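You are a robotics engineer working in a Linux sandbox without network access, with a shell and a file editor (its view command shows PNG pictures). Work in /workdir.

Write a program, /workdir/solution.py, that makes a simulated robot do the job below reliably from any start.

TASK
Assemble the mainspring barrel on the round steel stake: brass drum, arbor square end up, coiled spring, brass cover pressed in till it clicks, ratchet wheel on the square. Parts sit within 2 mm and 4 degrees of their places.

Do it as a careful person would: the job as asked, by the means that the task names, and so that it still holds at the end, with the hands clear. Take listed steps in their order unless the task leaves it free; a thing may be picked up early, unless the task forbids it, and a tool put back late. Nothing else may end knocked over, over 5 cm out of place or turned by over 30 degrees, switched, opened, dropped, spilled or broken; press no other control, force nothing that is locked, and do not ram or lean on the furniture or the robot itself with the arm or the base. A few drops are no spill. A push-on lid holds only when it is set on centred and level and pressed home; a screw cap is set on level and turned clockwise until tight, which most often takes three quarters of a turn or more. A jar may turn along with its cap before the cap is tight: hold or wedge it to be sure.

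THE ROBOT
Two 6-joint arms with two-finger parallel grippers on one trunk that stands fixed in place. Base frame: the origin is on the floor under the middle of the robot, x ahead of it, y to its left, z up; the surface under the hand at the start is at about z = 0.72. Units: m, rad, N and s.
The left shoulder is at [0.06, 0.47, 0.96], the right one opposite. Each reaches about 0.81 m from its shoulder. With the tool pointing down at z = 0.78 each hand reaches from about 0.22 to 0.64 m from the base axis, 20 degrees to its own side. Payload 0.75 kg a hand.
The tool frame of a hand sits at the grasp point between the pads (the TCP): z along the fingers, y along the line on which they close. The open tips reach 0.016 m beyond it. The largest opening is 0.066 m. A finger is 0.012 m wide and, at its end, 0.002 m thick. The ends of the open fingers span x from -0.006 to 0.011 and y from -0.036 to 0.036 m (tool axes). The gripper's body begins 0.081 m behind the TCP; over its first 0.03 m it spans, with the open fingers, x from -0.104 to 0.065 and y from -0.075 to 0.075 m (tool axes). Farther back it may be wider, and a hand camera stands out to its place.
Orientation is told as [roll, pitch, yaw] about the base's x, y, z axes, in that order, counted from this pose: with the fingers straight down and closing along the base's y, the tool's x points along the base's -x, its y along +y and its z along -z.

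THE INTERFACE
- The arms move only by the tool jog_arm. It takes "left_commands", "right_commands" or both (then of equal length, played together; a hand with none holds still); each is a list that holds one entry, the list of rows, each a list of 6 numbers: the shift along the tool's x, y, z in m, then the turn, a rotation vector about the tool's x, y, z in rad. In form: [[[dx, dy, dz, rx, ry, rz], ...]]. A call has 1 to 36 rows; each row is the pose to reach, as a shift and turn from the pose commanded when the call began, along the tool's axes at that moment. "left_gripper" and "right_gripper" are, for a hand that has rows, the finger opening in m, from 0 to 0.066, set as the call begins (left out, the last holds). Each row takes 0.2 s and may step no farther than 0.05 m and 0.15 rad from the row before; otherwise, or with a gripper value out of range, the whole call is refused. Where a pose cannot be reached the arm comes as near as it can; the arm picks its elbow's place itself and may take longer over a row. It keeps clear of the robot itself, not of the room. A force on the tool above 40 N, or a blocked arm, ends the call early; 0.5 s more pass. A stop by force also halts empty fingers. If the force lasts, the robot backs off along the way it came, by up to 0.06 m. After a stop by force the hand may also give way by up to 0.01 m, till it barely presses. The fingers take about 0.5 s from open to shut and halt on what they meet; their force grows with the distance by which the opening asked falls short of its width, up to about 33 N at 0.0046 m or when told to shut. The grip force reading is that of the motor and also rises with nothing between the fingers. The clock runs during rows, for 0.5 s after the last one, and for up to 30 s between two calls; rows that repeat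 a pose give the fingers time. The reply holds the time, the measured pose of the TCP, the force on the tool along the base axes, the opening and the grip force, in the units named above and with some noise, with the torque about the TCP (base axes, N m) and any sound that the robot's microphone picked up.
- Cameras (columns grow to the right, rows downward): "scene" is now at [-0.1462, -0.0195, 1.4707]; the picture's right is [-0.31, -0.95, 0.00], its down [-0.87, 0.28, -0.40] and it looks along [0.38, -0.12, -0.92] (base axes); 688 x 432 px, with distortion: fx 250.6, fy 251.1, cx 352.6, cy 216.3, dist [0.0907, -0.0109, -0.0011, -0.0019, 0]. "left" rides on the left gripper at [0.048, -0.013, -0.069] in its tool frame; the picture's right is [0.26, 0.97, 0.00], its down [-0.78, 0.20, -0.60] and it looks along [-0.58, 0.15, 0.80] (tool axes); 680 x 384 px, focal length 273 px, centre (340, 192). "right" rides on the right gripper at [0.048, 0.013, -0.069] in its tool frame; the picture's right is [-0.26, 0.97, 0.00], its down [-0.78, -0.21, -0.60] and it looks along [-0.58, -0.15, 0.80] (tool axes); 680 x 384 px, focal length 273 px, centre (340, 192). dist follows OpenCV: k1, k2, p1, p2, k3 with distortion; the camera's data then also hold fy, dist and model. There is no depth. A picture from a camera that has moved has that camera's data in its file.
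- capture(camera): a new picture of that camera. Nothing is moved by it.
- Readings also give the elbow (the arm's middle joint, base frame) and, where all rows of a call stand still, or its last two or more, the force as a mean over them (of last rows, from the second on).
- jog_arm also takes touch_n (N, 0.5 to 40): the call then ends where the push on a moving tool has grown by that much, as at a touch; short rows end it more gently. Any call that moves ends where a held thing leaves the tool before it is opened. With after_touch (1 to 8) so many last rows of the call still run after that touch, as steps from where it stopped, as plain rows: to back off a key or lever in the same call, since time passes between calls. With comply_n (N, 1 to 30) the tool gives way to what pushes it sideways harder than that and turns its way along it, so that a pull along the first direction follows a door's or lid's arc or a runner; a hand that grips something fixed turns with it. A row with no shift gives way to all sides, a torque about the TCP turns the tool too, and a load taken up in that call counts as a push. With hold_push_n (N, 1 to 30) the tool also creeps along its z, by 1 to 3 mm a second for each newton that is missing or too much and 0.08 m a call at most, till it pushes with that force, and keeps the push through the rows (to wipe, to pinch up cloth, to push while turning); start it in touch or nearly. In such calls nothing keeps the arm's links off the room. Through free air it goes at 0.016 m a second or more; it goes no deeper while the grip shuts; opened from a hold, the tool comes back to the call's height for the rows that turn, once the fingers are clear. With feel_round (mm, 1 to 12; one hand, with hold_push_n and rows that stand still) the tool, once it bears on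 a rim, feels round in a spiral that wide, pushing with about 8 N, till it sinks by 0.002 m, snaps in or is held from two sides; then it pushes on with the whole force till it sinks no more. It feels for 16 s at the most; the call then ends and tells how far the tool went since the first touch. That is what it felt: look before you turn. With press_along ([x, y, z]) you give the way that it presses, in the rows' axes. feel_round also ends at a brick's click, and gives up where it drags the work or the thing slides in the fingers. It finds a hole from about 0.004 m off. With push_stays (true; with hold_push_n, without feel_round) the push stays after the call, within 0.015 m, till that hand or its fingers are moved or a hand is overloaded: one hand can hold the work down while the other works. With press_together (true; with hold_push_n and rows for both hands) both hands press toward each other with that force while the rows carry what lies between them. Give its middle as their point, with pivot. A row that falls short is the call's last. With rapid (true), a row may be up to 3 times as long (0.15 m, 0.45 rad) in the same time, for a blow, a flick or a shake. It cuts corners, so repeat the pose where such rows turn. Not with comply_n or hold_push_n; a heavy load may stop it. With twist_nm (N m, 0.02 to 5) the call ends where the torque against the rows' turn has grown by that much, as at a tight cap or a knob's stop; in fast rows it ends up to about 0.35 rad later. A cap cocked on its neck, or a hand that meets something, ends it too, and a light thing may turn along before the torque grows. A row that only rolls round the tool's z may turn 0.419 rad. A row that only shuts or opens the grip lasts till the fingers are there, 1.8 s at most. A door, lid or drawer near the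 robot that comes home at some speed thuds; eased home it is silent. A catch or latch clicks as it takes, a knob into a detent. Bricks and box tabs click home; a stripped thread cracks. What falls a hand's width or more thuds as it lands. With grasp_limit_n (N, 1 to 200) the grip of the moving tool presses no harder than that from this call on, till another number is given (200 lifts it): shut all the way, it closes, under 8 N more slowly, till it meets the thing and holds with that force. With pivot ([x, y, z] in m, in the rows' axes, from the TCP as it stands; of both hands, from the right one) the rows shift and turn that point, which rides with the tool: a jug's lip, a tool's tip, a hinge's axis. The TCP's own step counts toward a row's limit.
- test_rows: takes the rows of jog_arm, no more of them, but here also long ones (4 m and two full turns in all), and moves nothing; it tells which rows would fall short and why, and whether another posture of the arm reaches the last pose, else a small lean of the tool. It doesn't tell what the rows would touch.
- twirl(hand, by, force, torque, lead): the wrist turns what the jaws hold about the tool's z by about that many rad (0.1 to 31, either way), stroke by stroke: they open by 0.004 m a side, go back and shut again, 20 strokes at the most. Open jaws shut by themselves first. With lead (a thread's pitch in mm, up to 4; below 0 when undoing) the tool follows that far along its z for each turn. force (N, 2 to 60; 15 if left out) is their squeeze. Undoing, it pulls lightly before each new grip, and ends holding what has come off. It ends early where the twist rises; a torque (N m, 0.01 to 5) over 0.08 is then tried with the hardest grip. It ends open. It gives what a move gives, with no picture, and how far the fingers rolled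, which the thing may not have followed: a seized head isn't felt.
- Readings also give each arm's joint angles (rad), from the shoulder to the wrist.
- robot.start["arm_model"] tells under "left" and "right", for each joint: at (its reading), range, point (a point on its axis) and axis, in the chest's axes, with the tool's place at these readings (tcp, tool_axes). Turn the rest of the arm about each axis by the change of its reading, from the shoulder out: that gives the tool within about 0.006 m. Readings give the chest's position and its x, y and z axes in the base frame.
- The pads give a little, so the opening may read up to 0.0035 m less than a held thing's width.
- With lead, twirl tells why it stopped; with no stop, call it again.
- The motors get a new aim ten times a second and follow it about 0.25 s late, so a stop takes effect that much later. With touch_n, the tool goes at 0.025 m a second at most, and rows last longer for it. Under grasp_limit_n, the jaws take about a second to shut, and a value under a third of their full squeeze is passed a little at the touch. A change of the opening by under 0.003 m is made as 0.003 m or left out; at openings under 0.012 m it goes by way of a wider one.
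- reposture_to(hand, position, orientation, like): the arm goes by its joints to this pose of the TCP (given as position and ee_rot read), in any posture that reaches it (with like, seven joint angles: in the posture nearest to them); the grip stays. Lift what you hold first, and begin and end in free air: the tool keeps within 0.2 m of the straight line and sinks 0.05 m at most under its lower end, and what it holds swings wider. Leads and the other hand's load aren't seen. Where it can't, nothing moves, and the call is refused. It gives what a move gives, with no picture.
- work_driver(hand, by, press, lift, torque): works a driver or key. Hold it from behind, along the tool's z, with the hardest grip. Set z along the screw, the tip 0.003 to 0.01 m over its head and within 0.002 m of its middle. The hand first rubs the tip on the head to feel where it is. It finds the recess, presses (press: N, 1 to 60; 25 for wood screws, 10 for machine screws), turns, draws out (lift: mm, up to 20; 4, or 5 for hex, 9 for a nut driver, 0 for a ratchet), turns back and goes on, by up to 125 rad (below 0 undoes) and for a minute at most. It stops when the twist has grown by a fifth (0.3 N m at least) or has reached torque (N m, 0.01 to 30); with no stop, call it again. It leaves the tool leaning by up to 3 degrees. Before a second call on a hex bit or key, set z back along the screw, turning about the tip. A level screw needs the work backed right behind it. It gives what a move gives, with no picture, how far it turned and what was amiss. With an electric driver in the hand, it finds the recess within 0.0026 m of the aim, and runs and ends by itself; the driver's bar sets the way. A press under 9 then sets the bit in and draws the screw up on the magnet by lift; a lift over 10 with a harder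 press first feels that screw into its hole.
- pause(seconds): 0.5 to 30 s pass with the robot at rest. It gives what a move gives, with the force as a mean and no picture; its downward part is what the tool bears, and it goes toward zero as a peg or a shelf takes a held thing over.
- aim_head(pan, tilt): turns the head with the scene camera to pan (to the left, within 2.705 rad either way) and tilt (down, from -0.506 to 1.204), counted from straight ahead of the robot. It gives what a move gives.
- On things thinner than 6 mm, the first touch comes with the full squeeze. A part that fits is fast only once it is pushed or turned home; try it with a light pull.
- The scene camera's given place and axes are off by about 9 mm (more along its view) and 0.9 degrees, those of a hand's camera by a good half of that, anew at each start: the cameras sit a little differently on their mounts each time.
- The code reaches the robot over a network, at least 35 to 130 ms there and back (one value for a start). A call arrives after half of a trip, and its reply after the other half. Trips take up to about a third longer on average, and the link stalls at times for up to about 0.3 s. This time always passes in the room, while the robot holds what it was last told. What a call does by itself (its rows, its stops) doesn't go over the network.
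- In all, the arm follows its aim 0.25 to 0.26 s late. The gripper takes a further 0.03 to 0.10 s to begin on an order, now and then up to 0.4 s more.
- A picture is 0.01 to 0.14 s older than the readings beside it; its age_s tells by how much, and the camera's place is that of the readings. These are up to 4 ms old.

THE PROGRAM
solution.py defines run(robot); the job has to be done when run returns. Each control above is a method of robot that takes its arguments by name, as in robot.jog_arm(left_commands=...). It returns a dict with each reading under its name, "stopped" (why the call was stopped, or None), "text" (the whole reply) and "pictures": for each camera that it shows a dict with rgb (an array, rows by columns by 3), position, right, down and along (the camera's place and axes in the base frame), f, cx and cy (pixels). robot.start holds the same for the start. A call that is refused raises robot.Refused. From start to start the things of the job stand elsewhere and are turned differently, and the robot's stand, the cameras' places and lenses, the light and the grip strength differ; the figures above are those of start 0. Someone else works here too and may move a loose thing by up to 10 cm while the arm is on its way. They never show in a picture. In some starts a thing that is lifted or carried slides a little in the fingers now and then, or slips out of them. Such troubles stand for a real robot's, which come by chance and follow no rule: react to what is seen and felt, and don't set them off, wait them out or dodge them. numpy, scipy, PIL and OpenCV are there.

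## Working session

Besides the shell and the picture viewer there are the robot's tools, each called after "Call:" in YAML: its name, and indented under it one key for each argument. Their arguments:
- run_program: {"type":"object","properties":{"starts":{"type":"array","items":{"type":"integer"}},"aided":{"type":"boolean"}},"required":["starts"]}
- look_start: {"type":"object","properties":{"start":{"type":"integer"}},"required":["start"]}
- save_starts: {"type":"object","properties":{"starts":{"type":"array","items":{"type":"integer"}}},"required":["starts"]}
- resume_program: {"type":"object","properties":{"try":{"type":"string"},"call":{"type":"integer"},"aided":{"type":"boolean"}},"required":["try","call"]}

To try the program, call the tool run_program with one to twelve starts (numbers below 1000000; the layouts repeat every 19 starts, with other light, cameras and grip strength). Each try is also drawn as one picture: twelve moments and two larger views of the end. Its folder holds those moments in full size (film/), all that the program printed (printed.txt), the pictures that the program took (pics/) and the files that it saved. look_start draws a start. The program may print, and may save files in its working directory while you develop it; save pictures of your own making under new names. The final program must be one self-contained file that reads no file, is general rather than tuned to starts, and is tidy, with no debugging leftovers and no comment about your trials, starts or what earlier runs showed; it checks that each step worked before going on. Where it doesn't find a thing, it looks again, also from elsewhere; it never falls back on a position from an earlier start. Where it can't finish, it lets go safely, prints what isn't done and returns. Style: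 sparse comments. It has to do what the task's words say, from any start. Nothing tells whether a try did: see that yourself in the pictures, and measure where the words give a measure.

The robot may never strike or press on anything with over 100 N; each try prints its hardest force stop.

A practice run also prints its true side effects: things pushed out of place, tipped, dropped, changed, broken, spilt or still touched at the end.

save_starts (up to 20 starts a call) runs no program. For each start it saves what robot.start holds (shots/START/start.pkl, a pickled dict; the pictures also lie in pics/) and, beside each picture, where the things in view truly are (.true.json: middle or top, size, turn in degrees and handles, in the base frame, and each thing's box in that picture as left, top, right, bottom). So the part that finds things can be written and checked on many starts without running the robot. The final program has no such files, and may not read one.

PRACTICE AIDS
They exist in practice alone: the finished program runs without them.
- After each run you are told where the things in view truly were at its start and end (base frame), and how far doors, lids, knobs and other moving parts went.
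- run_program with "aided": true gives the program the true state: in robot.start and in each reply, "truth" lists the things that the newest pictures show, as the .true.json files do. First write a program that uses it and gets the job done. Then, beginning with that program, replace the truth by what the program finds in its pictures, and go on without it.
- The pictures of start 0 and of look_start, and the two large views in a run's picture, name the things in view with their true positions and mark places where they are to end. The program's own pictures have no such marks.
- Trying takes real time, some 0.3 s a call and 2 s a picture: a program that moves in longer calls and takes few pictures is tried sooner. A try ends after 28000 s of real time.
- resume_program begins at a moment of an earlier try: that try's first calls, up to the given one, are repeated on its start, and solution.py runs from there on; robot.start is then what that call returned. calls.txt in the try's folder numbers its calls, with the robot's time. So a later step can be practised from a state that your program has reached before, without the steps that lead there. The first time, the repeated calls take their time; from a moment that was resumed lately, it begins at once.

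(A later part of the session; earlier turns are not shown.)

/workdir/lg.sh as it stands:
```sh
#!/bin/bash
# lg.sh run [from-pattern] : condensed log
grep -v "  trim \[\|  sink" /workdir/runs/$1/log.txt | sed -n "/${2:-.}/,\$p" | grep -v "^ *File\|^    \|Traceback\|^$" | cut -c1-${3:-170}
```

Call:
run_program:
  starts: [202,203,204,205,206,207,208,209,210,211,200,215]
  aided: true

```text
start 202: the program ran to its end; ended at 655 s after 374 calls; force stops 0; side effects: none; picture: runs/057_start202/film.png
truly, at the start (base frame, m): toothed barrel drum middle [0.354, 0.185, 0.731], turned 99.0 degrees; barrel arbor middle [0.459, 0.233, 0.758], turned -112.0 degrees; coiled mainspring middle [0.34, -0.21, 0.727], turned -140.0 degrees; ratchet wheel middle [0.377, -0.052, 0.726], turned -147.0 degrees; barrel cover middle [0.523, -0.121, 0.725], turned -101.0 degrees; arbor block middle [0.459, 0.233, 0.731], turned -112.0 degrees; round steel stake middle [0.47, 0.05, 0.735], turned -90.0 degrees; solder reel middle [0.595, 0.155, 0.732], turned 90.0 degrees; steel parts tray middle [0.61, 0.275, 0.729], turned 92.0 degrees; socket switch middle [0.628, 0.034, 0.751], turned to -12.0 degrees (shut -12.0, open 12.0); soldering iron rest middle [0.72, 0.18, 0.736], turned 90.0 degrees
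truly, at the end (base frame, m): toothed barrel drum middle [0.471, 0.051, 0.757], turned 54.0 degrees; barrel arbor middle [0.471, 0.051, 0.766], turned -155.0 degrees; ratchet wheel middle [0.471, 0.051, 0.783], turned -155.0 degrees; barrel cover middle [0.471, 0.051, 0.772], turned -86.0 degrees; tub lid middle [0.588, -0.675, 0.756], turned 90.0 degrees; black screw tub middle [0.588, -0.675, 0.739], turned 90.0 degrees; arbor block middle [0.46, 0.231, 0.731], turned -112.0 degrees; steel parts tray middle [0.61, 0.275, 0.729], turned 92.0 degrees
truly, parts that move: socket switch turns from -12 (shut) to 12 (open) degrees: -12 at the start, -12 to -12 on the way, -12 at the end; lighter button slides from 0 (shut) to 4 (open) mm: -0 at the start, -0 to -0 on the way, -0 at the end; meter dial turns from 0 (shut) to -100 (open) degrees: -0 at the start, -0 to -0 on the way, -0 at the end
Trying again, because the cover was not found within reach.
Trying again, because the ratchet was not found within reach.
Trying again, because the ratchet was not found within reach.
Trying again, because the ratchet was not found within reach.
Trying again, because the ratchet was not found within reach.
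Trying again, because the ratchet was not found within reach.
Trying again, because the ratchet was not found within reach.
The barrel is assembled.

start 203: the program ran to its end; ended at 516 s after 336 calls; force stops 0; side effects: none; picture: runs/057_start203/film.png
truly, at the start (base frame, m): toothed barrel drum middle [0.315, 0.049, 0.731], turned -21.0 degrees; barrel arbor middle [0.351, 0.236, 0.758], turned -69.0 degrees; coiled mainspring middle [0.427, 0.146, 0.727], turned 159.0 degrees; ratchet wheel middle [0.362, -0.138, 0.726], turned -29.0 degrees; barrel cover middle [0.467, -0.107, 0.725], turned -50.0 degrees; arbor block middle [0.351, 0.236, 0.731], turned -69.0 degrees; round steel stake middle [0.42, 0.05, 0.735], turned -90.0 degrees; solder reel middle [0.545, 0.155, 0.732], turned 90.0 degrees; steel parts tray middle [0.56, 0.275, 0.729], turned 92.0 degrees; socket switch middle [0.578, 0.034, 0.751], turned to -12.0 degrees (shut -12.0, open 12.0); soldering iron rest middle [0.67, 0.18, 0.736], turned 90.0 degrees; lighter button middle [0.687, -0.112, 0.725], slid to -0.0 (shut 0.0, open 0.004)
truly, at the end (base frame, m): toothed barrel drum middle [0.42, 0.05, 0.757], turned -80.0 degrees; barrel arbor middle [0.42, 0.05, 0.766], turned -94.0 degrees; ratchet wheel middle [0.42, 0.051, 0.783], turned -94.0 degrees; barrel cover middle [0.42, 0.05, 0.772], turned -12.0 degrees; tub lid middle [0.538, -0.675, 0.756], turned 90.0 degrees; black screw tub middle [0.538, -0.675, 0.739], turned 90.0 degrees; arbor block middle [0.35, 0.235, 0.731], turned -69.0 degrees; steel parts tray middle [0.56, 0.275, 0.729], turned 92.0 degrees
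truly, parts that move: socket switch turns from -12 (shut) to 12 (open) degrees: -12 at the start, -12 to -12 on the way, -12 at the end; lighter button slides from 0 (shut) to 4 (open) mm: -0 at the start, -0 to -0 on the way, -0 at the end
Trying again, because the drum was not found within reach.
Trying again, because the cover has slid to the very tips of the fingers.
The barrel is assembled.

start 204: the program ran to its end; ended at 417 s after 273 calls; force stops 0; side effects: none; picture: runs/057_start204/film.png
truly, at the start (base frame, m): toothed barrel drum middle [0.422, 0.16, 0.731], turned -137.0 degrees; barrel arbor middle [0.46, 0.276, 0.758], turned -86.0 degrees; coiled mainspring middle [0.525, 0.171, 0.727], turned 34.0 degrees; ratchet wheel middle [0.48, -0.036, 0.726], turned 87.0 degrees; barrel cover middle [0.421, -0.181, 0.725], turned -55.0 degrees; arbor block middle [0.46, 0.276, 0.731], turned -86.0 degrees; round steel stake middle [0.52, 0.05, 0.735], turned -90.0 degrees; solder reel middle [0.645, 0.155, 0.732], turned 90.0 degrees; steel parts tray middle [0.66, 0.275, 0.729], turned 92.0 degrees; socket switch middle [0.678, 0.035, 0.751], turned to -12.0 degrees (shut -12.0, open 12.0)
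truly, at the end (base frame, m): toothed barrel drum middle [0.522, 0.049, 0.757], turned -165.0 degrees; barrel arbor middle [0.522, 0.049, 0.766], turned -130.0 degrees; ratchet wheel middle [0.522, 0.049, 0.783], turned 50.0 degrees; barrel cover middle [0.522, 0.049, 0.772], turned 26.0 degrees; arbor block middle [0.459, 0.276, 0.731], turned -86.0 degrees; tub lid middle [0.638, -0.675, 0.756], turned 90.0 degrees; black screw tub middle [0.638, -0.675, 0.739], turned 90.0 degrees
truly, parts that move: socket switch turns from -12 (shut) to 12 (open) degrees: -12 at the start, -12 to -12 on the way, -12 at the end
The barrel is assembled.

start 205: the program ran to its end; ended at 343 s after 237 calls; force stops 0; side effects: none; picture: runs/057_start205/film.png
truly, at the start (base frame, m): toothed barrel drum middle [0.366, 0.196, 0.731], turned -54.0 degrees; barrel arbor middle [0.415, 0.303, 0.758], turned -100.0 degrees; coiled mainspring middle [0.403, -0.098, 0.727], turned 24.0 degrees; ratchet wheel middle [0.39, 0.111, 0.726], turned -80.0 degrees; barrel cover middle [0.497, 0.189, 0.725], turned 116.0 degrees; arbor block middle [0.415, 0.303, 0.731], turned -100.0 degrees; steel parts tray middle [0.61, 0.275, 0.729], turned 92.0 degrees; round steel stake middle [0.47, 0.05, 0.735], turned -90.0 degrees; solder reel middle [0.595, 0.155, 0.732], turned 90.0 degrees; socket switch middle [0.628, 0.035, 0.751], turned to -12.0 degrees (shut -12.0, open 12.0); soldering iron rest middle [0.72, 0.18, 0.736], turned 90.0 degrees
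truly, at the end (base frame, m): toothed barrel drum middle [0.47, 0.05, 0.757], turned -83.0 degrees; barrel arbor middle [0.47, 0.05, 0.766], turned -144.0 degrees; ratchet wheel middle [0.47, 0.049, 0.783], turned -144.0 degrees; barrel cover middle [0.47, 0.05, 0.772], turned 125.0 degrees; tub lid middle [0.588, -0.675, 0.756], turned 90.0 degrees; arbor block middle [0.415, 0.303, 0.731], turned -100.0 degrees; black screw tub middle [0.588, -0.675, 0.739], turned 90.0 degrees; steel parts tray middle [0.61, 0.275, 0.729], turned 92.0 degrees
truly, parts that move: socket switch turns from -12 (shut) to 12 (open) degrees: -12 at the start, -12 to -12 on the way, -12 at the end
The barrel is assembled.

start 206: the program ran to its end; ended at 319 s after 225 calls; force stops 0; side effects: none; picture: runs/057_start206/film.png
truly, at the start (base frame, m): toothed barrel drum middle [0.447, 0.207, 0.731], turned -78.0 degrees; barrel arbor middle [0.345, 0.265, 0.758], turned -108.0 degrees; coiled mainspring middle [0.283, 0.043, 0.727], turned 12.0 degrees; ratchet wheel middle [0.384, -0.061, 0.726], turned -52.0 degrees; barrel cover middle [0.329, 0.142, 0.725], turned 80.0 degrees; round steel stake middle [0.42, 0.1, 0.735], turned -90.0 degrees; arbor block middle [0.345, 0.265, 0.731], turned -108.0 degrees; socket switch middle [0.578, 0.084, 0.751], turned to -12.0 degrees (shut -12.0, open 12.0); solder reel middle [0.545, 0.205, 0.732], turned 90.0 degrees; steel parts tray middle [0.56, 0.325, 0.729], turned 92.0 degrees; lighter button middle [0.687, -0.062, 0.725], slid to -0.0 (shut 0.0, open 0.004); soldering iron rest middle [0.67, 0.23, 0.736], turned 90.0 degrees; orange lighter middle [0.723, -0.064, 0.725], turned -174.0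 degrees
truly, at the end (base frame, m): toothed barrel drum middle [0.419, 0.1, 0.757], turned -100.0 degrees; barrel arbor middle [0.419, 0.1, 0.766], turned -122.0 degrees; ratchet wheel middle [0.419, 0.1, 0.783], turned -32.0 degrees; barrel cover middle [0.419, 0.1, 0.772], turned 65.0 degrees; tub lid middle [0.538, -0.625, 0.756], turned 90.0 degrees; black screw tub middle [0.538, -0.625, 0.739], turned 90.0 degrees; steel parts tray middle [0.56, 0.325, 0.729], turned 92.0 degrees; arbor block middle [0.345, 0.265, 0.731], turned -108.0 degrees; solder reel middle [0.545, 0.205, 0.732], turned 90.0 degrees
truly, parts that move: socket switch turns from -12 (shut) to 12 (open) degrees: -12 at the start, -12 to -12 on the way, -12 at the end; lighter button slides from 0 (shut) to 4 (open) mm: -0 at the start, -0 to -0 on the way, -0 at the end
The barrel is assembled.

start 207: the program ran to its end; ended at 462 s after 294 calls; force stops 0; side effects: none; picture: runs/057_start207/film.png
truly, at the start (base frame, m): toothed barrel drum middle [0.423, 0.205, 0.731], turned 18.0 degrees; barrel arbor middle [0.408, 0.296, 0.758], turned -89.0 degrees; coiled mainspring middle [0.412, -0.024, 0.727], turned 17.0 degrees; ratchet wheel middle [0.543, -0.096, 0.726], turned 55.0 degrees; barrel cover middle [0.303, 0.149, 0.725], turned 29.0 degrees; arbor block middle [0.408, 0.296, 0.731], turned -89.0 degrees; round steel stake middle [0.47, 0.1, 0.735], turned -90.0 degrees; solder reel middle [0.595, 0.205, 0.732], turned 90.0 degrees; socket switch middle [0.628, 0.084, 0.751], turned to -12.0 degrees (shut -12.0, open 12.0); steel parts tray middle [0.61, 0.325, 0.729], turned 92.0 degrees
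truly, at the end (base frame, m): toothed barrel drum middle [0.47, 0.1, 0.757], turned 4.0 degrees; barrel arbor middle [0.47, 0.1, 0.766], turned -101.0 degrees; ratchet wheel middle [0.47, 0.099, 0.783], turned -102.0 degrees; barrel cover middle [0.47, 0.1, 0.772], turned 27.0 degrees; tub lid middle [0.588, -0.625, 0.756], turned 90.0 degrees; black screw tub middle [0.588, -0.625, 0.739], turned 90.0 degrees; arbor block middle [0.409, 0.295, 0.731], turned -89.0 degrees; steel parts tray middle [0.61, 0.325, 0.729], turned 92.0 degrees
truly, parts that move: socket switch turns from -12 (shut) to 12 (open) degrees: -12 at the start, -12 to -12 on the way, -12 at the end; lighter button slides from 0 (shut) to 4 (open) mm: -0 at the start, -0 to -0 on the way, -0 at the end; meter dial turns from 0 (shut) to -100 (open) degrees: -0 at the start, -0 to -0 on the way, -0 at the end
Trying again, because the left arm stopped short: stopped in row 6 (left hand): the held thing left the tool; the commanded pose is now the measured one.
The barrel is assembled.

start 208: the program ran to its end; ended at 472 s after 311 calls; force stops 0; side effects: none; picture: runs/057_start208/film.png
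truly, at the start (base frame, m): toothed barrel drum middle [0.407, 0.121, 0.731], turned 157.0 degrees; barrel arbor middle [0.401, 0.258, 0.758], turned -110.0 degrees; coiled mainspring middle [0.531, -0.096, 0.727], turned 10.0 degrees; ratchet wheel middle [0.536, 0.194, 0.726], turned 108.0 degrees; barrel cover middle [0.428, -0.092, 0.725], turned -124.0 degrees; arbor block middle [0.401, 0.258, 0.731], turned -110.0 degrees; round steel stake middle [0.52, 0.1, 0.735], turned -90.0 degrees; steel parts tray middle [0.66, 0.325, 0.729], turned 92.0 degrees; solder reel middle [0.645, 0.205, 0.732], turned 90.0 degrees; socket switch middle [0.678, 0.084, 0.751], turned to -12.0 degrees (shut -12.0, open 12.0); lighter button middle [0.787, -0.062, 0.725], slid to -0.0 (shut 0.0, open 0.004)
truly, at the end (base frame, m): toothed barrel drum middle [0.52, 0.101, 0.757], turned 135.0 degrees; barrel arbor middle [0.52, 0.101, 0.766], turned -151.0 degrees; ratchet wheel middle [0.52, 0.101, 0.783], turned 119.0 degrees; barrel cover middle [0.52, 0.101, 0.772], turned -95.0 degrees; tub lid middle [0.638, -0.625, 0.756], turned 90.0 degrees; black screw tub middle [0.638, -0.625, 0.739], turned 90.0 degrees; arbor block middle [0.402, 0.257, 0.731], turned -110.0 degrees; steel parts tray middle [0.66, 0.325, 0.729], turned 92.0 degrees
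truly, parts that move: socket switch turns from -12 (shut) to 12 (open) degrees: -12 at the start, -12 to -12 on the way, -12 at the end; lighter button slides from 0 (shut) to 4 (open) mm: -0 at the start, -0 to -0 on the way, -0 at the end
The barrel is assembled.

start 209: the program ran to its end; ended at 423 s after 268 calls; force stops 0; side effects: none; picture: runs/057_start209/film.png
truly, at the start (base frame, m): toothed barrel drum middle [0.315, 0.176, 0.731], turned 76.0 degrees; barrel arbor middle [0.405, 0.2, 0.758], turned -85.0 degrees; coiled mainspring middle [0.44, 0.11, 0.727], turned 66.0 degrees; ratchet wheel middle [0.32, -0.096, 0.726], turned 10.0 degrees; barrel cover middle [0.33, -0.326, 0.725], turned 128.0 degrees; round steel stake middle [0.42, 0.0, 0.735], turned -90.0 degrees; socket switch middle [0.578, -0.016, 0.751], turned to -12.0 degrees (shut -12.0, open 12.0); arbor block middle [0.405, 0.2, 0.731], turned -85.0 degrees; lighter button middle [0.687, -0.162, 0.725], slid to -0.0 (shut 0.0, open 0.004); solder reel middle [0.545, 0.105, 0.732], turned 90.0 degrees; orange lighter middle [0.723, -0.164, 0.725], turned -174.0 degrees
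truly, at the end (base frame, m): toothed barrel drum middle [0.42, 0.0, 0.757], turned 30.0 degrees; barrel arbor middle [0.42, 0.0, 0.766], turned -127.0 degrees; ratchet wheel middle [0.42, 0.0, 0.783], turned 53.0 degrees; barrel cover middle [0.42, 0.0, 0.772], turned -153.0 degrees; tub lid middle [0.538, -0.725, 0.756], turned 90.0 degrees; black screw tub middle [0.538, -0.725, 0.739], turned 90.0 degrees; arbor block middle [0.405, 0.2, 0.731], turned -86.0 degrees; steel parts tray middle [0.56, 0.225, 0.729], turned 92.0 degrees
truly, parts that move: socket switch turns from -12 (shut) to 12 (open) degrees: -12 at the start, -12 to -12 on the way, -12 at the end; lighter button slides from 0 (shut) to 4 (open) mm: -0 at the start, -0 to -0 on the way, -0 at the end
The barrel is assembled.

start 210: the program ran to its end; ended at 596 s after 385 calls; force stops 0; side effects: none; picture: runs/057_start210/film.png
truly, at the start (base frame, m): toothed barrel drum middle [0.397, 0.131, 0.731], turned 168.0 degrees; barrel arbor middle [0.456, 0.241, 0.758], turned -87.0 degrees; coiled mainspring middle [0.334, -0.146, 0.727], turned -38.0 degrees; ratchet wheel middle [0.33, -0.043, 0.726], turned -90.0 degrees; barrel cover middle [0.494, -0.094, 0.725], turned 62.0 degrees; arbor block middle [0.456, 0.241, 0.731], turned -87.0 degrees; round steel stake middle [0.42, 0.0, 0.735], turned -90.0 degrees; solder reel middle [0.545, 0.105, 0.732], turned 90.0 degrees; steel parts tray middle [0.56, 0.225, 0.729], turned 92.0 degrees; socket switch middle [0.578, -0.016, 0.751], turned to -12.0 degrees (shut -12.0, open 12.0); soldering iron rest middle [0.67, 0.13, 0.736], turned 90.0 degrees
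truly, at the end (base frame, m): toothed barrel drum middle [0.421, -0.001, 0.757], turned 129.0 degrees; barrel arbor middle [0.421, -0.001, 0.766], turned -135.0 degrees; ratchet wheel middle [0.421, -0.001, 0.783], turned -45.0 degrees; barrel cover middle [0.421, -0.001, 0.772], turned 91.0 degrees; tub lid middle [0.538, -0.725, 0.756], turned 90.0 degrees; black screw tub middle [0.538, -0.725, 0.739], turned 90.0 degrees; arbor block middle [0.456, 0.24, 0.731], turned -87.0 degrees; steel parts tray middle [0.56, 0.225, 0.729], turned 92.0 degrees
truly, parts that move: socket switch turns from -12 (shut) to 12 (open) degrees: -12 at the start, -12 to -12 on the way, -12 at the end; meter dial turns from 0 (shut) to -100 (open) degrees: -0 at the start, -0 to -0 on the way, -0 at the end
Trying again, because the spring was not found within reach.
Trying again, because the right arm stopped short: stopped in row 6 (right hand): the held thing left the tool; the commanded pose is now the measured one.
Trying again, because the left arm stopped short: stopped in row 6 (left hand): the held thing left the tool; the commanded pose is now the measured one.
The barrel is assembled.

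start 211: the program ran to its end; ended at 497 s after 318 calls; force stops 0; side effects: none; picture: runs/057_start211/film.png
truly, at the start (base frame, m): toothed barrel drum middle [0.417, 0.325, 0.731], turned 115.0 degrees; barrel arbor middle [0.598, 0.337, 0.758], turned -66.0 degrees; coiled mainspring middle [0.432, -0.082, 0.727], turned 81.0 degrees; ratchet wheel middle [0.451, 0.052, 0.726], turned 59.0 degrees; barrel cover middle [0.526, -0.146, 0.725], turned 64.0 degrees; arbor block middle [0.598, 0.337, 0.731], turned -66.0 degrees; round steel stake middle [0.57, 0.1, 0.735], turned -90.0 degrees; solder reel middle [0.695, 0.205, 0.732], turned 90.0 degrees; steel parts tray middle [0.71, 0.325, 0.729], turned 92.0 degrees; socket switch middle [0.728, 0.084, 0.751], turned to -12.0 degrees (shut -12.0, open 12.0)
truly, at the end (base frame, m): toothed barrel drum middle [0.57, 0.1, 0.757], turned 46.0 degrees; barrel arbor middle [0.57, 0.1, 0.766], turned -112.0 degrees; ratchet wheel middle [0.57, 0.101, 0.783], turned -22.0 degrees; barrel cover middle [0.57, 0.1, 0.772], turned 66.0 degrees; arbor block middle [0.598, 0.337, 0.731], turned -66.0 degrees; tub lid middle [0.688, -0.625, 0.756], turned 90.0 degrees; black screw tub middle [0.688, -0.625, 0.739], turned 90.0 degrees
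truly, parts that move: socket switch turns from -12 (shut) to 12 (open) degrees: -12 at the start, -12 to -12 on the way, -12 at the end
The barrel is assembled.

start 200: the program ran to its end; ended at 817 s after 474 calls; force stops 0; side effects: none; picture: runs/057_start200/film.png
truly, at the start (base frame, m): toothed barrel drum middle [0.499, 0.107, 0.731], turned 75.0 degrees; barrel arbor middle [0.412, 0.192, 0.758], turned -80.0 degrees; coiled mainspring middle [0.48, -0.199, 0.727], turned 126.0 degrees; ratchet wheel middle [0.452, -0.096, 0.726], turned -6.0 degrees; barrel cover middle [0.573, -0.094, 0.725], turned 116.0 degrees; arbor block middle [0.412, 0.192, 0.731], turned -80.0 degrees; round steel stake middle [0.52, 0.0, 0.735], turned -90.0 degrees; socket switch middle [0.678, -0.016, 0.751], turned to -12.0 degrees (shut -12.0, open 12.0); solder reel middle [0.645, 0.105, 0.732], turned 90.0 degrees
truly, at the end (base frame, m): toothed barrel drum middle [0.517, -0.001, 0.757], turned 119.0 degrees; barrel arbor middle [0.517, -0.001, 0.766], turned -34.0 degrees; ratchet wheel middle [0.516, -0.001, 0.783], turned -124.0 degrees; barrel cover middle [0.517, -0.001, 0.772], turned 155.0 degrees; tub lid middle [0.638, -0.725, 0.756], turned 90.0 degrees; black screw tub middle [0.638, -0.725, 0.739], turned 90.0 degrees; arbor block middle [0.415, 0.192, 0.731], turned -80.0 degrees
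truly, parts that move: socket switch turns from -12 (shut) to 12 (open) degrees: -12 at the start, -12 to -12 on the way, -12 at the end; red power button slides from 0 (shut) to 3 (open) mm: -0 at the start, -0 to -0 on the way, -0 at the end; meter dial turns from 0 (shut) to -100 (open) degrees: -0 at the start, -0 to -0 on the way, -0 at the end
Trying again, because the left arm stopped short: stopped in row 10 (left hand): the held thing left the tool; the commanded pose is now the measured one.
Trying again, because the cover was not found within reach.
Trying again, because the left arm stopped short: stopped in row 7 (left hand): the held thing left the tool; the commanded pose is now the measured one.
Trying again, because the left arm stopped short: stopped in row 36 (left hand): the held thing left the tool; the commanded pose is now the measured one.
Trying again, because the cover did not lie free.
The barrel is assembled.

start 215: the program ran to its end; ended at 551 s after 351 calls; force stops 0; side effects: none; picture: runs/057_start215/film.png
truly, at the start (base frame, m): toothed barrel drum middle [0.532, -0.175, 0.731], turned -22.0 degrees; barrel arbor middle [0.52, 0.19, 0.758], turned -85.0 degrees; coiled mainspring middle [0.437, 0.216, 0.727], turned -9.0 degrees; ratchet wheel middle [0.413, -0.259, 0.726], turned -69.0 degrees; barrel cover middle [0.429, -0.117, 0.725], turned -88.0 degrees; arbor block middle [0.52, 0.19, 0.731], turned -85.0 degrees; round steel stake middle [0.52, 0.0, 0.735], turned -90.0 degrees; solder reel middle [0.645, 0.105, 0.732], turned 90.0 degrees; steel parts tray middle [0.66, 0.225, 0.729], turned 92.0 degrees; socket switch middle [0.678, -0.015, 0.751], turned to -12.0 degrees (shut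 -12.0, open 12.0)
truly, at the end (base frame, m): toothed barrel drum middle [0.519, 0.0, 0.757], turned 159.0 degrees; barrel arbor middle [0.519, 0.0, 0.766], turned -121.0 degrees; ratchet wheel middle [0.519, 0.0, 0.783], turned 147.0 degrees; barrel cover middle [0.519, 0.0, 0.772], turned 172.0 degrees; tub lid middle [0.638, -0.725, 0.756], turned 90.0 degrees; black screw tub middle [0.638, -0.725, 0.739], turned 90.0 degrees
truly, parts that move: socket switch turns from -12 (shut) to 12 (open) degrees: -12 at the start, -12 to -12 on the way, -12 at the end; red power button slides from 0 (shut) to 3 (open) mm: -0 at the start, -0 to -0 on the way, -0 at the end
The barrel is assembled.
```

```bash
cd /workdir; ls; ls src; wc -l src/*.py; ./lg.sh 057_start202 "===== ratchet" 220 | head -80
```

```text
__pycache__
build.py
chk.py
crop.py
data.py
dev.py
devlog.py
dims.py
exp.py
explib.py
ins.py
layouts.txt
lg.sh
lib.py
m2.py
meas.py
models.py
mont.py
moved.py
mv.py
offs.py
outs.py
pics
plot.py
replay.py
runs
scenes.py
shots
slides.py
solution.py
src
start0
surv.py
tmp
tsurv.py
twide.py
v0.py
viz.py
zoom.py
a_base.py
b1_shape.py
b2_parts.py
b3_view.py
c_kin.py
d_arm.py
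e_hand.py
f_plan.py
g_survey.py
h_job.py
z_run.py
  117 src/a_base.py
   95 src/b1_shape.py
   80 src/b2_parts.py
  259 src/b3_view.py
   69 src/c_kin.py
  207 src/d_arm.py
  123 src/e_hand.py
   40 src/f_plan.py
   73 src/g_survey.py
  555 src/h_job.py
   10 src/z_run.py
 1628 total
274 ===== ratchet
275 yaw left 3.01 cost 0.06 [1.2 1.0 1.0 -0.5 0.9 -1.8]
277 refind ratchet 0.96 False d [6.1 5.0 9.2] sag [-3.2 -0.3 -1.2] at [374.1 -51.1 729.2]
278 yaw left 3.01 cost -0.72 [1.2 1.0 1.1 -0.5 0.8 -1.8]
280 refind ratchet 0.98 False d [-0.5 -2.6 -3.4] sag [-3.2 -0.3 -1.2] at [373.5 -53.7 725.8]
280 TROUBLE Lost('the ratchet was not found within reach')
286 survey ratchet [369.9 -56.0 720.0] 0.61 (array([377., -52., 726.]), 0, -147.0)
287 yaw left 3.01 cost 0.51 [1.2 1.1 1.0 -0.5 0.9 -1.9]
290 refind ratchet 0.93 False d [2.2 7.1 12.0] sag [-4.3 -1.5 -1.7] at [372.1 -48.9 732.0]
291 yaw left 3.01 cost -0.70 [1.2 1.0 1.2 -0.5 0.8 -1.8]
293 refind ratchet 0.94 False d [0.6 -3.9 -6.2] sag [-4.3 -1.5 -1.7] at [372.7 -52.8 725.8]
293 TROUBLE Lost('the ratchet was not found within reach')
299 survey ratchet [366.0 -56.1 720.0] 0.60 (array([377., -52., 726.]), 0, -147.0)
300 yaw left 2.62 cost 1.16 [1.1 1.0 1.2 -0.4 0.7 -2.3]
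303 refind ratchet 0.84 False d [10.2 7.6 13.1] sag [-4.3 -1.5 -1.7] at [376.1 -48.6 733.1]
303 refind ratchet 0.84 False d [10.2 7.6 13.1] sag [-4.3 -1.5 -1.7] at [376.1 -48.6 733.1]
303 TROUBLE Lost('the ratchet was not found within reach')
307 survey ratchet [368.0 -56.1 720.0] 0.12 (array([377., -52., 726.]), 0, -147.0)
308 yaw left 3.14 cost 2.69 [1.2 1.1 0.9 -0.5 1.0 -1.7]
311 refind ratchet 0.87 False d [2.9 7.1 13.2] sag [-4.3 -1.5 -1.7] at [370.8 -49.0 733.2]
311 refind ratchet 0.87 False d [2.9 7.1 13.2] sag [-4.3 -1.5 -1.7] at [370.8 -49.0 733.2]
311 TROUBLE Lost('the ratchet was not found within reach')
315 survey ratchet [591.1 286.7 720.0] 0.08 (array([377., -52., 726.]), 0, -147.0)
316 yaw left 1.18 cost 0.99 [0.2 1.1 0.8 0.4 1.3 1.2]
318 refind ratchet 0.61 False d [58.5 35.8 -2.1] sag [-1.2 0.5 -0.3] at [649.6 322.5 717.9]
318 refind ratchet 0.71 False d [61.9 38.6 -12.5] sag [-1.2 0.5 -0.3] at [653.0 325.2 707.5]
318 TROUBLE Lost('the ratchet was not found within reach')
321 survey ratchet [575.1 216.8 720.0] 0.07 (array([377., -52., 726.]), 0, -147.0)
322 yaw left 4.19 cost 1.90 [0.6 1.1 0.8 -0.5 1.3 -1.3]
324 refind ratchet 0.42 True d [13.3 -54.6 30.3] sag [-2.4 1.4 -0.9] at [588.5 162.2 750.3]
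324 refind ratchet 0.42 True d [13.3 -54.6 30.3] sag [-2.4 1.4 -0.9] at [588.5 162.2 750.3]
324 TROUBLE Lost('the ratchet was not found within reach')
327 survey ratchet [366.0 -56.1 720.0] 0.12 (array([377., -52., 726.]), 0, -147.0)
328 yaw left 1.70 cost 4.07 [1.0 0.9 1.2 0.3 0.6 2.4]
331 refind ratchet 1.15 False d [10.5 1.7 -0.3] sag [0.8 -0.7 0.6] at [376.5 -54.4 719.7]
332 yaw left 1.83 cost 2.06 [1.0 0.9 1.3 0.3 0.5 2.6]
334 refind ratchet 2.23 False d [-0.4 0.6 2.1] sag [1.1 -0.9 0.8] at [376.0 -53.8 721.8]
336 refind ratchet 2.22 False d [0.3 -0.1 -0.0] sag [1.1 -1.1 0.8] at [376.4 -53.9 721.8]
342 grasp miss [-1.6 -0.4 0.1]
344 gripped 13.30 [-1.2 -4.5 5.9] 32.70
347 held ratchet 1.81 [-1.2 -4.1 6.3] tilt [-26.8 0.9] spin -74.61 w 13.30
348 yaw left 1.83 cost 0.58 [0.7 0.8 1.4 0.5 0.6 2.2]
350 held ratchet 1.55 [-1.3 -4.0 6.3] tilt [-27.6 0.9] spin -74.88 w 13.30
350 refind stake 1.37 False d [4.1 3.2 -0.1] sag [-0.4 -1.6 0.1] at [471.9 51.3 719.0]
350   seat drum 1.91 [0.2 0.1 26.5] tilt [0.0 0.0] spin -45.79 (array([470.,  51., 757.]), 0, 54.0)
350   seat arbor 1.37 [-0.0 1.1 17.7] tilt [-0.9 -1.4] spin 24.60 (array([470.,  51., 766.]), 0, -149.0)
350   seat cover 1.91 [-0.5 0.1 45.8] tilt [-0.0 0.0] spin 15.75 (array([470.,  51., 772.]), 0, -86.0)
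350   seat spring 0.00 [0.0 0.0 29.7] tilt [0.0 0.0] spin -0.11 (array([470.,  51., 757.]), 0, -87.0)
352 held ratchet 1.73 [-1.3 -4.1 5.9] tilt [-26.7 0.7] spin -74.68 w 13.30
352 refind stake 1.30 False d [-0.2 -0.1 0.9] sag [-0.3 -1.6 0.1] at [471.7 51.0 719.9]
358 down [-0.6 -0.2 67.2] lag [2.2 4.9 8.2 -8.8 3.6 13.5] [-2.6, 2.0, 2.0]
364 end [0.4 -1.8 58.1] lag [4.0 -4.1 9.0 -3.6 4.2 1.7] [-4.7, 1.8, 6.2]
368 centred [0.0 -0.1 58.6] lag [3.4 24.4 7.9 2.7 -7.9 1.0] [-0.6, -1.3, 1.2]
369 opened -0.10
369 opened -0.10
369 opened -0.10
369 opened -0.10
373 refind stake 1.28 False d [2.0 -1.8 -0.5] sag [-1.5 -0.2 -0.5] at [473.7 49.2 719.4]
373   seat drum 1.86 [0.2 -0.3 25.9] tilt [0.0 0.0] spin -45.81 (array([471.,  51., 757.]), 0, 54.0)
373   seat arbor 2.03 [0.2 0.7 17.9] tilt [-1.6 0.5] spin 27.34 (array([471.,  51., 766.]), 1, -155.0)
373   seat cover 2.75 [-0.4 0.2 46.4] tilt [0.0 0.0] spin 15.74 (array([471.,  51., 772.]), 0, -86.0)
373   seat ratchet 1.48 [-0.7 1.0 58.3] tilt [0.0 0.0] spin 24.54 (array([471.,  51., 783.]), 0, -155.0)
373   seat spring 0.66 [0.0 0.0 29.7] tilt [0.0 0.0] spin -0.12 (array([470.,  51., 757.]), 0, -87.0)
374 real 839.09
```

```bash
cd /workdir; cat src/a_base.py src/b1_shape.py src/b2_parts.py
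```

```text
"""Assembles the mainspring barrel on the stake. Lengths are in mm, angles in rad."""
import contextlib
import copy
import itertools
from collections import namedtuple

import cv2
import numpy as np

UP = np.array([0.0, 0.0, 1.0])
NOTHING = np.empty((0, 3))
YAWS = np.arange(48) * np.pi / 24
TOOL_DOWN = np.diag([-1.0, 1.0, -1.0])


class Trouble(Exception):
    """A step did not work."""


class Misfit(Trouble):
    """The part has to be taken hold of anew."""


class Lost(Trouble):
    def __init__(self, name):
        super().__init__(f"the {name} was not found within reach")
        self.name = name


# Geometry

def unit(v):
    return v / np.linalg.norm(v, axis=-1, keepdims=True)


def rot(w):
    return cv2.Rodrigues(np.asarray(w, float))[0]


def rotvec(R):
    w = np.array([R[2, 1] - R[1, 2], R[0, 2] - R[2, 0], R[1, 0] - R[0, 1]]) / 2
    s, c = np.linalg.norm(w), (np.trace(R) - 1) / 2
    if s < 1e-4 and c < 0:
        return cv2.Rodrigues(np.ascontiguousarray(R))[0].ravel()
    return w * np.arctan2(s, c) / max(s, 1e-12)


def proper(R):
    u, _, v = np.linalg.svd(R)
    return u @ v


def pose(R=None, p=(0, 0, 0)):
    T = np.eye(4)
    T[:3, :3] = np.eye(3) if R is None else R
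    T[:3, 3] = p
    return T


def inv(T):
    return pose(T[:3, :3].T, -T[:3, :3].T @ T[:3, 3])


def apply(T, P):
    return np.asarray(P, float) @ T[:3, :3].T + T[:3, 3]


def lifted(z):
    return pose(p=(0, 0, z))


def spun(angle):
    return pose(rot(UP * angle))


def shifted(T, d):
    return pose(T[:3, :3], T[:3, 3] + d)


def swing(a, b):
    """The smallest turn that takes direction a to direction b."""
    w = np.cross(a, b)
    s = np.linalg.norm(w)
    return rot(w * np.arctan2(s, a @ b) / max(s, 1e-12))


def angle_between(a, b):
    return np.arctan2(np.linalg.norm(np.cross(a, b)), a @ b)


def wrap(a, period=2 * np.pi):
    return (a + period / 2) % period - period / 2


def from_rpy(e):
    return rot([0, 0, e[2]]) @ rot([0, e[1], 0]) @ rot([e[0], 0, 0]) @ TOOL_DOWN


def to_rpy(R):
    M = R @ TOOL_DOWN
    return [np.arctan2(M[2, 1], M[2, 2]), -np.arcsin(np.clip(M[2, 0], -1, 1)), np.arctan2(M[1, 0], M[0, 0])]


def heading(T):
    return np.arctan2(T[1, 0], T[0, 0])


def upright(T):
    return T[2, 2] > np.cos(0.25)


def apart(a, b):
    return np.hypot(a[0] - b[0], a[1] - b[1])


def best(scored):
    return max(scored, key=lambda entry: entry[0])
# Shapes of the things

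def square(half, z):
    return np.array([[half, half, z], [-half, half, z], [-half, -half, z], [half, -half, z]], float)


def circle(r, z, n=32):
    a = np.arange(n) * 2 * np.pi / n
    return np.c_[r * np.cos(a), r * np.sin(a), np.full(n, z)]


def loop(P):
    return list(zip(P, np.roll(P, -1, axis=0)))


class Shape:
    """The edges that a thing shows, and the bodies that hide them. It stands on z = 0."""

    def __init__(self, rings=(), walls=(), lines=(), profiles=(), boxes=()):
        self.rings = np.reshape(rings, (-1, 2)).astype(float)
        self.walls = np.reshape(walls, (-1, 3)).astype(float)
        self.lines = np.reshape(lines, (-1, 2, 3)).astype(float)
        self.boxes = np.reshape(boxes, (-1, 3)).astype(float)
        self.faces = np.reshape([f for p in profiles for f in loop(np.array(p, float))], (-1, 2, 2))

    def __add__(self, other):
        both = Shape()
        for name in vars(both):
            setattr(both, name, np.concatenate([getattr(self, name), getattr(other, name)]))
        return both

    def corners(self):
        return np.vstack([circle(r, z) for r, z in self.rings] + [self.lines.reshape(-1, 3)])

    def hides(self, P, eye, skin=0.3):
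        D = unit(eye - P) + 1e-9
        (r0, z0), (r1, z1) = self.faces.transpose(1, 2, 0)[..., None]
        z1 = np.where(np.abs(z1 - z0) < 1e-3, z0 + 1e-3, z1)
        slope = (r1 - r0) / (z1 - z0)
        r = r0 + slope * (P[:, 2] - z0)
        a = (D[:, :2] ** 2).sum(1) - (slope * D[:, 2]) ** 2
        b = (P[:, :2] * D[:, :2]).sum(1) - r * slope * D[:, 2]
        root = b * b - a * ((P[:, :2] ** 2).sum(1) - r * r)
        out = np.zeros(len(P), bool)
        for sign in (-1, 1):
            s = (sign * np.sqrt(np.abs(root)) - b) / a
            part = (P[:, 2] + s * D[:, 2] - z0) / (z1 - z0)
            out |= ((root > 0) & (s > skin) & (part > 0) & (part < 1)).any(0)
        for half, low, high in self.boxes:
            s = (np.array([[-half, -half, low], [half, half, high]])[:, None] - P) / D
            out |= s.max(0).min(1) > np.maximum(s.min(0).max(1), 0) + skin
        return out

    def edges(self, eye, step):
        """Points on the edges that show from the eye, with the edges' directions."""
        points, ways = [], []
        for r, z in self.rings:
            P = circle(r, z, int(max(8, 2 * np.pi * r / step)))
            points.append(P)
            ways.append(P[:, [1, 0, 2]] * [-1 / r, 1 / r, 0])
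        lines = list(self.lines)
        far = np.hypot(eye[0], eye[1])
        for r, z0, z1 in self.walls[self.walls[:, 0] < far]:
            for a in np.arctan2(eye[1], eye[0]) + np.array([-1, 1]) * np.arccos(r / far):
                lines.append([np.array([(r + 0.01) * np.cos(a), (r + 0.01) * np.sin(a), z]) for z in (z0, z1)])
        for a, b in lines:
            n = int(np.linalg.norm(np.cross(b - a, unit(eye - a))) / step + 0.3)
            points.append(a + np.outer((np.arange(n) + 0.5) / max(n, 1), b - a))
            ways.append(np.tile(unit(b - a), (n, 1)))
        points, ways = np.vstack(points), np.vstack(ways)
        shown = ~self.hides(points, eye)
        return points[shown], ways[shown]


class Group:
    """Shapes with their poses. They hide each other; screens only hide."""

    def __init__(self, members, screens=()):
        self.members, self.screens = list(members), list(screens)

    def corners(self):
        return np.vstack([apply(T, shape.corners()) for shape, T in self.members])

    def edges(self, eye, step):
        points, ways = [], []
        for shape, T in self.members:
            P, W = shape.edges(apply(inv(T), eye), step)
            P, W = apply(T, P), W @ T[:3, :3].T
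            for other, U in self.members + self.screens:
                if other is not shape:
                    shown = ~other.hides(apply(inv(U), P), apply(inv(U), eye))
                    P, W = P[shown], W[shown]
            points.append(P)
            ways.append(W)
        return np.vstack(points), np.vstack(ways)
def turned(profile, rings, walls=()):
    """A lathe part. The rings and walls that show are given by their corners in the profile."""
    return Shape([profile[i] for i in rings], [(*profile[i], profile[i + 1][1]) for i in walls], profiles=[profile])


def prism(half, z0, z1):
    edges = loop(square(half, z0)) + loop(square(half, z1)) + list(zip(square(half, z0), square(half, z1)))
    return Shape(lines=edges, boxes=[(half, z0, z1)])


def finger_corners(width, side, back):
    """Near-outer, near-inner and far-inner edge of a finger, so far back from its tip."""
    return np.array([[-4.9 - 0.21 * back, side * (width / 2 + 1.85 + 0.42 * back), back],
                     [-4.9 - 0.30 * back, side * (width / 2 + 0.094 * back), back],
                     [4.9 + 0.35 * back, side * (width / 2 + 0.094 * back), back]])


def finger_tips(width):
    lines = []
    for side in (-1, 1):
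        tip, near, far = (finger_corners(width, side, back) for back in (0, 1, 22))
        lines += [(near[0], far[0]), (near[2], far[2]), (tip[1] + [1, 0, 0], tip[2] - [1, 0, 0])]
    return Shape(lines=lines)


SAW = np.stack([circle(14.5, 3, 24), apply(spun(0.267), circle(17.4, 3, 24))], 1).reshape(-1, 3)
SQUARE_HOLE = Shape(lines=loop(square(2.9, 11)))
TOOTHLESS = {"ratchet": turned([(3.2, 0), (15.5, 0), (15.5, 3), (7.5, 3), (7.5, 11), (3.2, 11)], range(2, 6), [3]),
             "toppled ratchet": Shape([(3.2, 11), (15.8, 11)])}
ARBOR_SHANK = [(0, 0), (4, 0), (4, 12), (7, 12), (7, 26.5), (5.5, 28.5), (4, 28.5), (4, 39.3)]
SHAPES = {
    "stake": turned([(4.4, 5), (0, 5), (0, 0), (40, 0), (40, 28.8), (39, 29.8), (31.6, 29.8), (30.45, 28.8),
                     (30.45, 26), (4.4, 26)], range(3, 10), [3]),
    "drum": turned([(4.3, 0), (29, 0), (29, 4.7), (26.3, 4.7), (26.3, 23.2), (23.9, 23.2), (23.9, 20), (22, 20),
                    (22, 3.8), (4.8, 3.8)], range(3, 10), [3]),
    "arbor": turned(ARBOR_SHANK + [(0, 39.3)], range(1, 8), [1, 3, 6]) + prism(2.65, 39.3, 57),
    "spring": turned([(9.2, 0), (20.2, 0), (20.2, 15), (9.2, 15)], range(4), [1]),
    "cover": turned([(4.05, 0), (23.3, 0), (23.3, 2.6), (8.95, 2.6), (7.9, 3.65), (7.9, 10.7), (4.05, 10.7)],
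                    range(1, 7), [4]),
    "ratchet": turned([(0, 0), (14.3, 0), (14.3, 3), (7.5, 3), (7.5, 11), (0, 11)], [3, 4], [3])
    + Shape(lines=loop(SAW)) + SQUARE_HOLE,
    "block": prism(30, 0, 22),
}
ARBOR_OVER_BLOCK = Group([(SHAPES["arbor"], np.eye(4))], [(SHAPES["block"], lifted(-10))])
# The pose of a part that has fallen over, on its place.
TOPPLED = {
    "cover": pose(TOOL_DOWN, UP * 10.7),
    "ratchet": pose(TOOL_DOWN, UP * 11),
    "arbor": pose(rot([0, -np.pi / 2, 0]), (28.5, 0, 7)),
}
SHAPES.update({
    "arbor in block": Group([(SHAPES["arbor"], np.eye(4)), (SHAPES["block"], lifted(-10))]),
    "cover hub": Shape([(7.9, 10.7)]),
    "ratchet hub": Shape([(7.5, 11)]),
    "toppled cover": turned([(4.05, 8.1), (23.3, 8.1), (23.3, 10.7), (4.05, 10.7)], range(1, 4)),
    "toppled ratchet": Shape(lines=loop(apply(TOPPLED["ratchet"], SAW * [1, 1, 0]))),
    "toppled arbor": Group([(turned(ARBOR_SHANK + [(3, 39.3), (3, 57), (0, 57)], (1, 3, 4, 7, 9), (1, 3, 6, 8)),
                             TOPPLED["arbor"])]),
})
# The share of a shape's edges that has to show for it to count as seen.
SEEN = {"stake": 0.36, "drum": 0.36, "arbor": 0.36, "spring": 0.33, "cover": 0.36, "ratchet": 0.52,
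        "toppled cover": 0.48, "toppled ratchet": 0.52, "toppled arbor": 0.25}

RIM, SPRING_RELEASE = 49.2, 42.8
# Over the table: a part's foot when seated, and where it enters. Over its foot: its top, and the finger tips.
Part = namedtuple("Part", "seat entry top grasp width")
PARTS = {
    "drum": Part(26.0, 29.8, 23.2, 11.5, 52.6),
    "arbor": Part(17.7, 29.7, 57.0, 23.0, 13.0),
    "spring": Part(29.7, RIM, 15.0, 10.0, 41.2),
    "cover": Part(46.1, 74.7, 10.7, 5.0, 14.5),
    "ratchet": Part(57.0, 74.7, 11.0, 5.3, 13.5),
    "toppled cover": Part(None, None, 10.7, 2.5, 46.0),
    "toppled ratchet": Part(None, None, 11.0, 2.5, 31.5),
    "toppled arbor": Part(None, None, 14.0, 2.5, 6.7),
}
ORDER = ("drum", "arbor", "spring", "cover", "ratchet")
KEYED = ("arbor", "ratchet", "toppled arbor", "toppled ratchet")
HUBBED = ("cover", "ratchet")
LEANS = np.vstack([circle(0.35, 0, 8), circle(0.7, 0, 14), circle(1.0, 0, 18), circle(1.25, 0, 18)])
```

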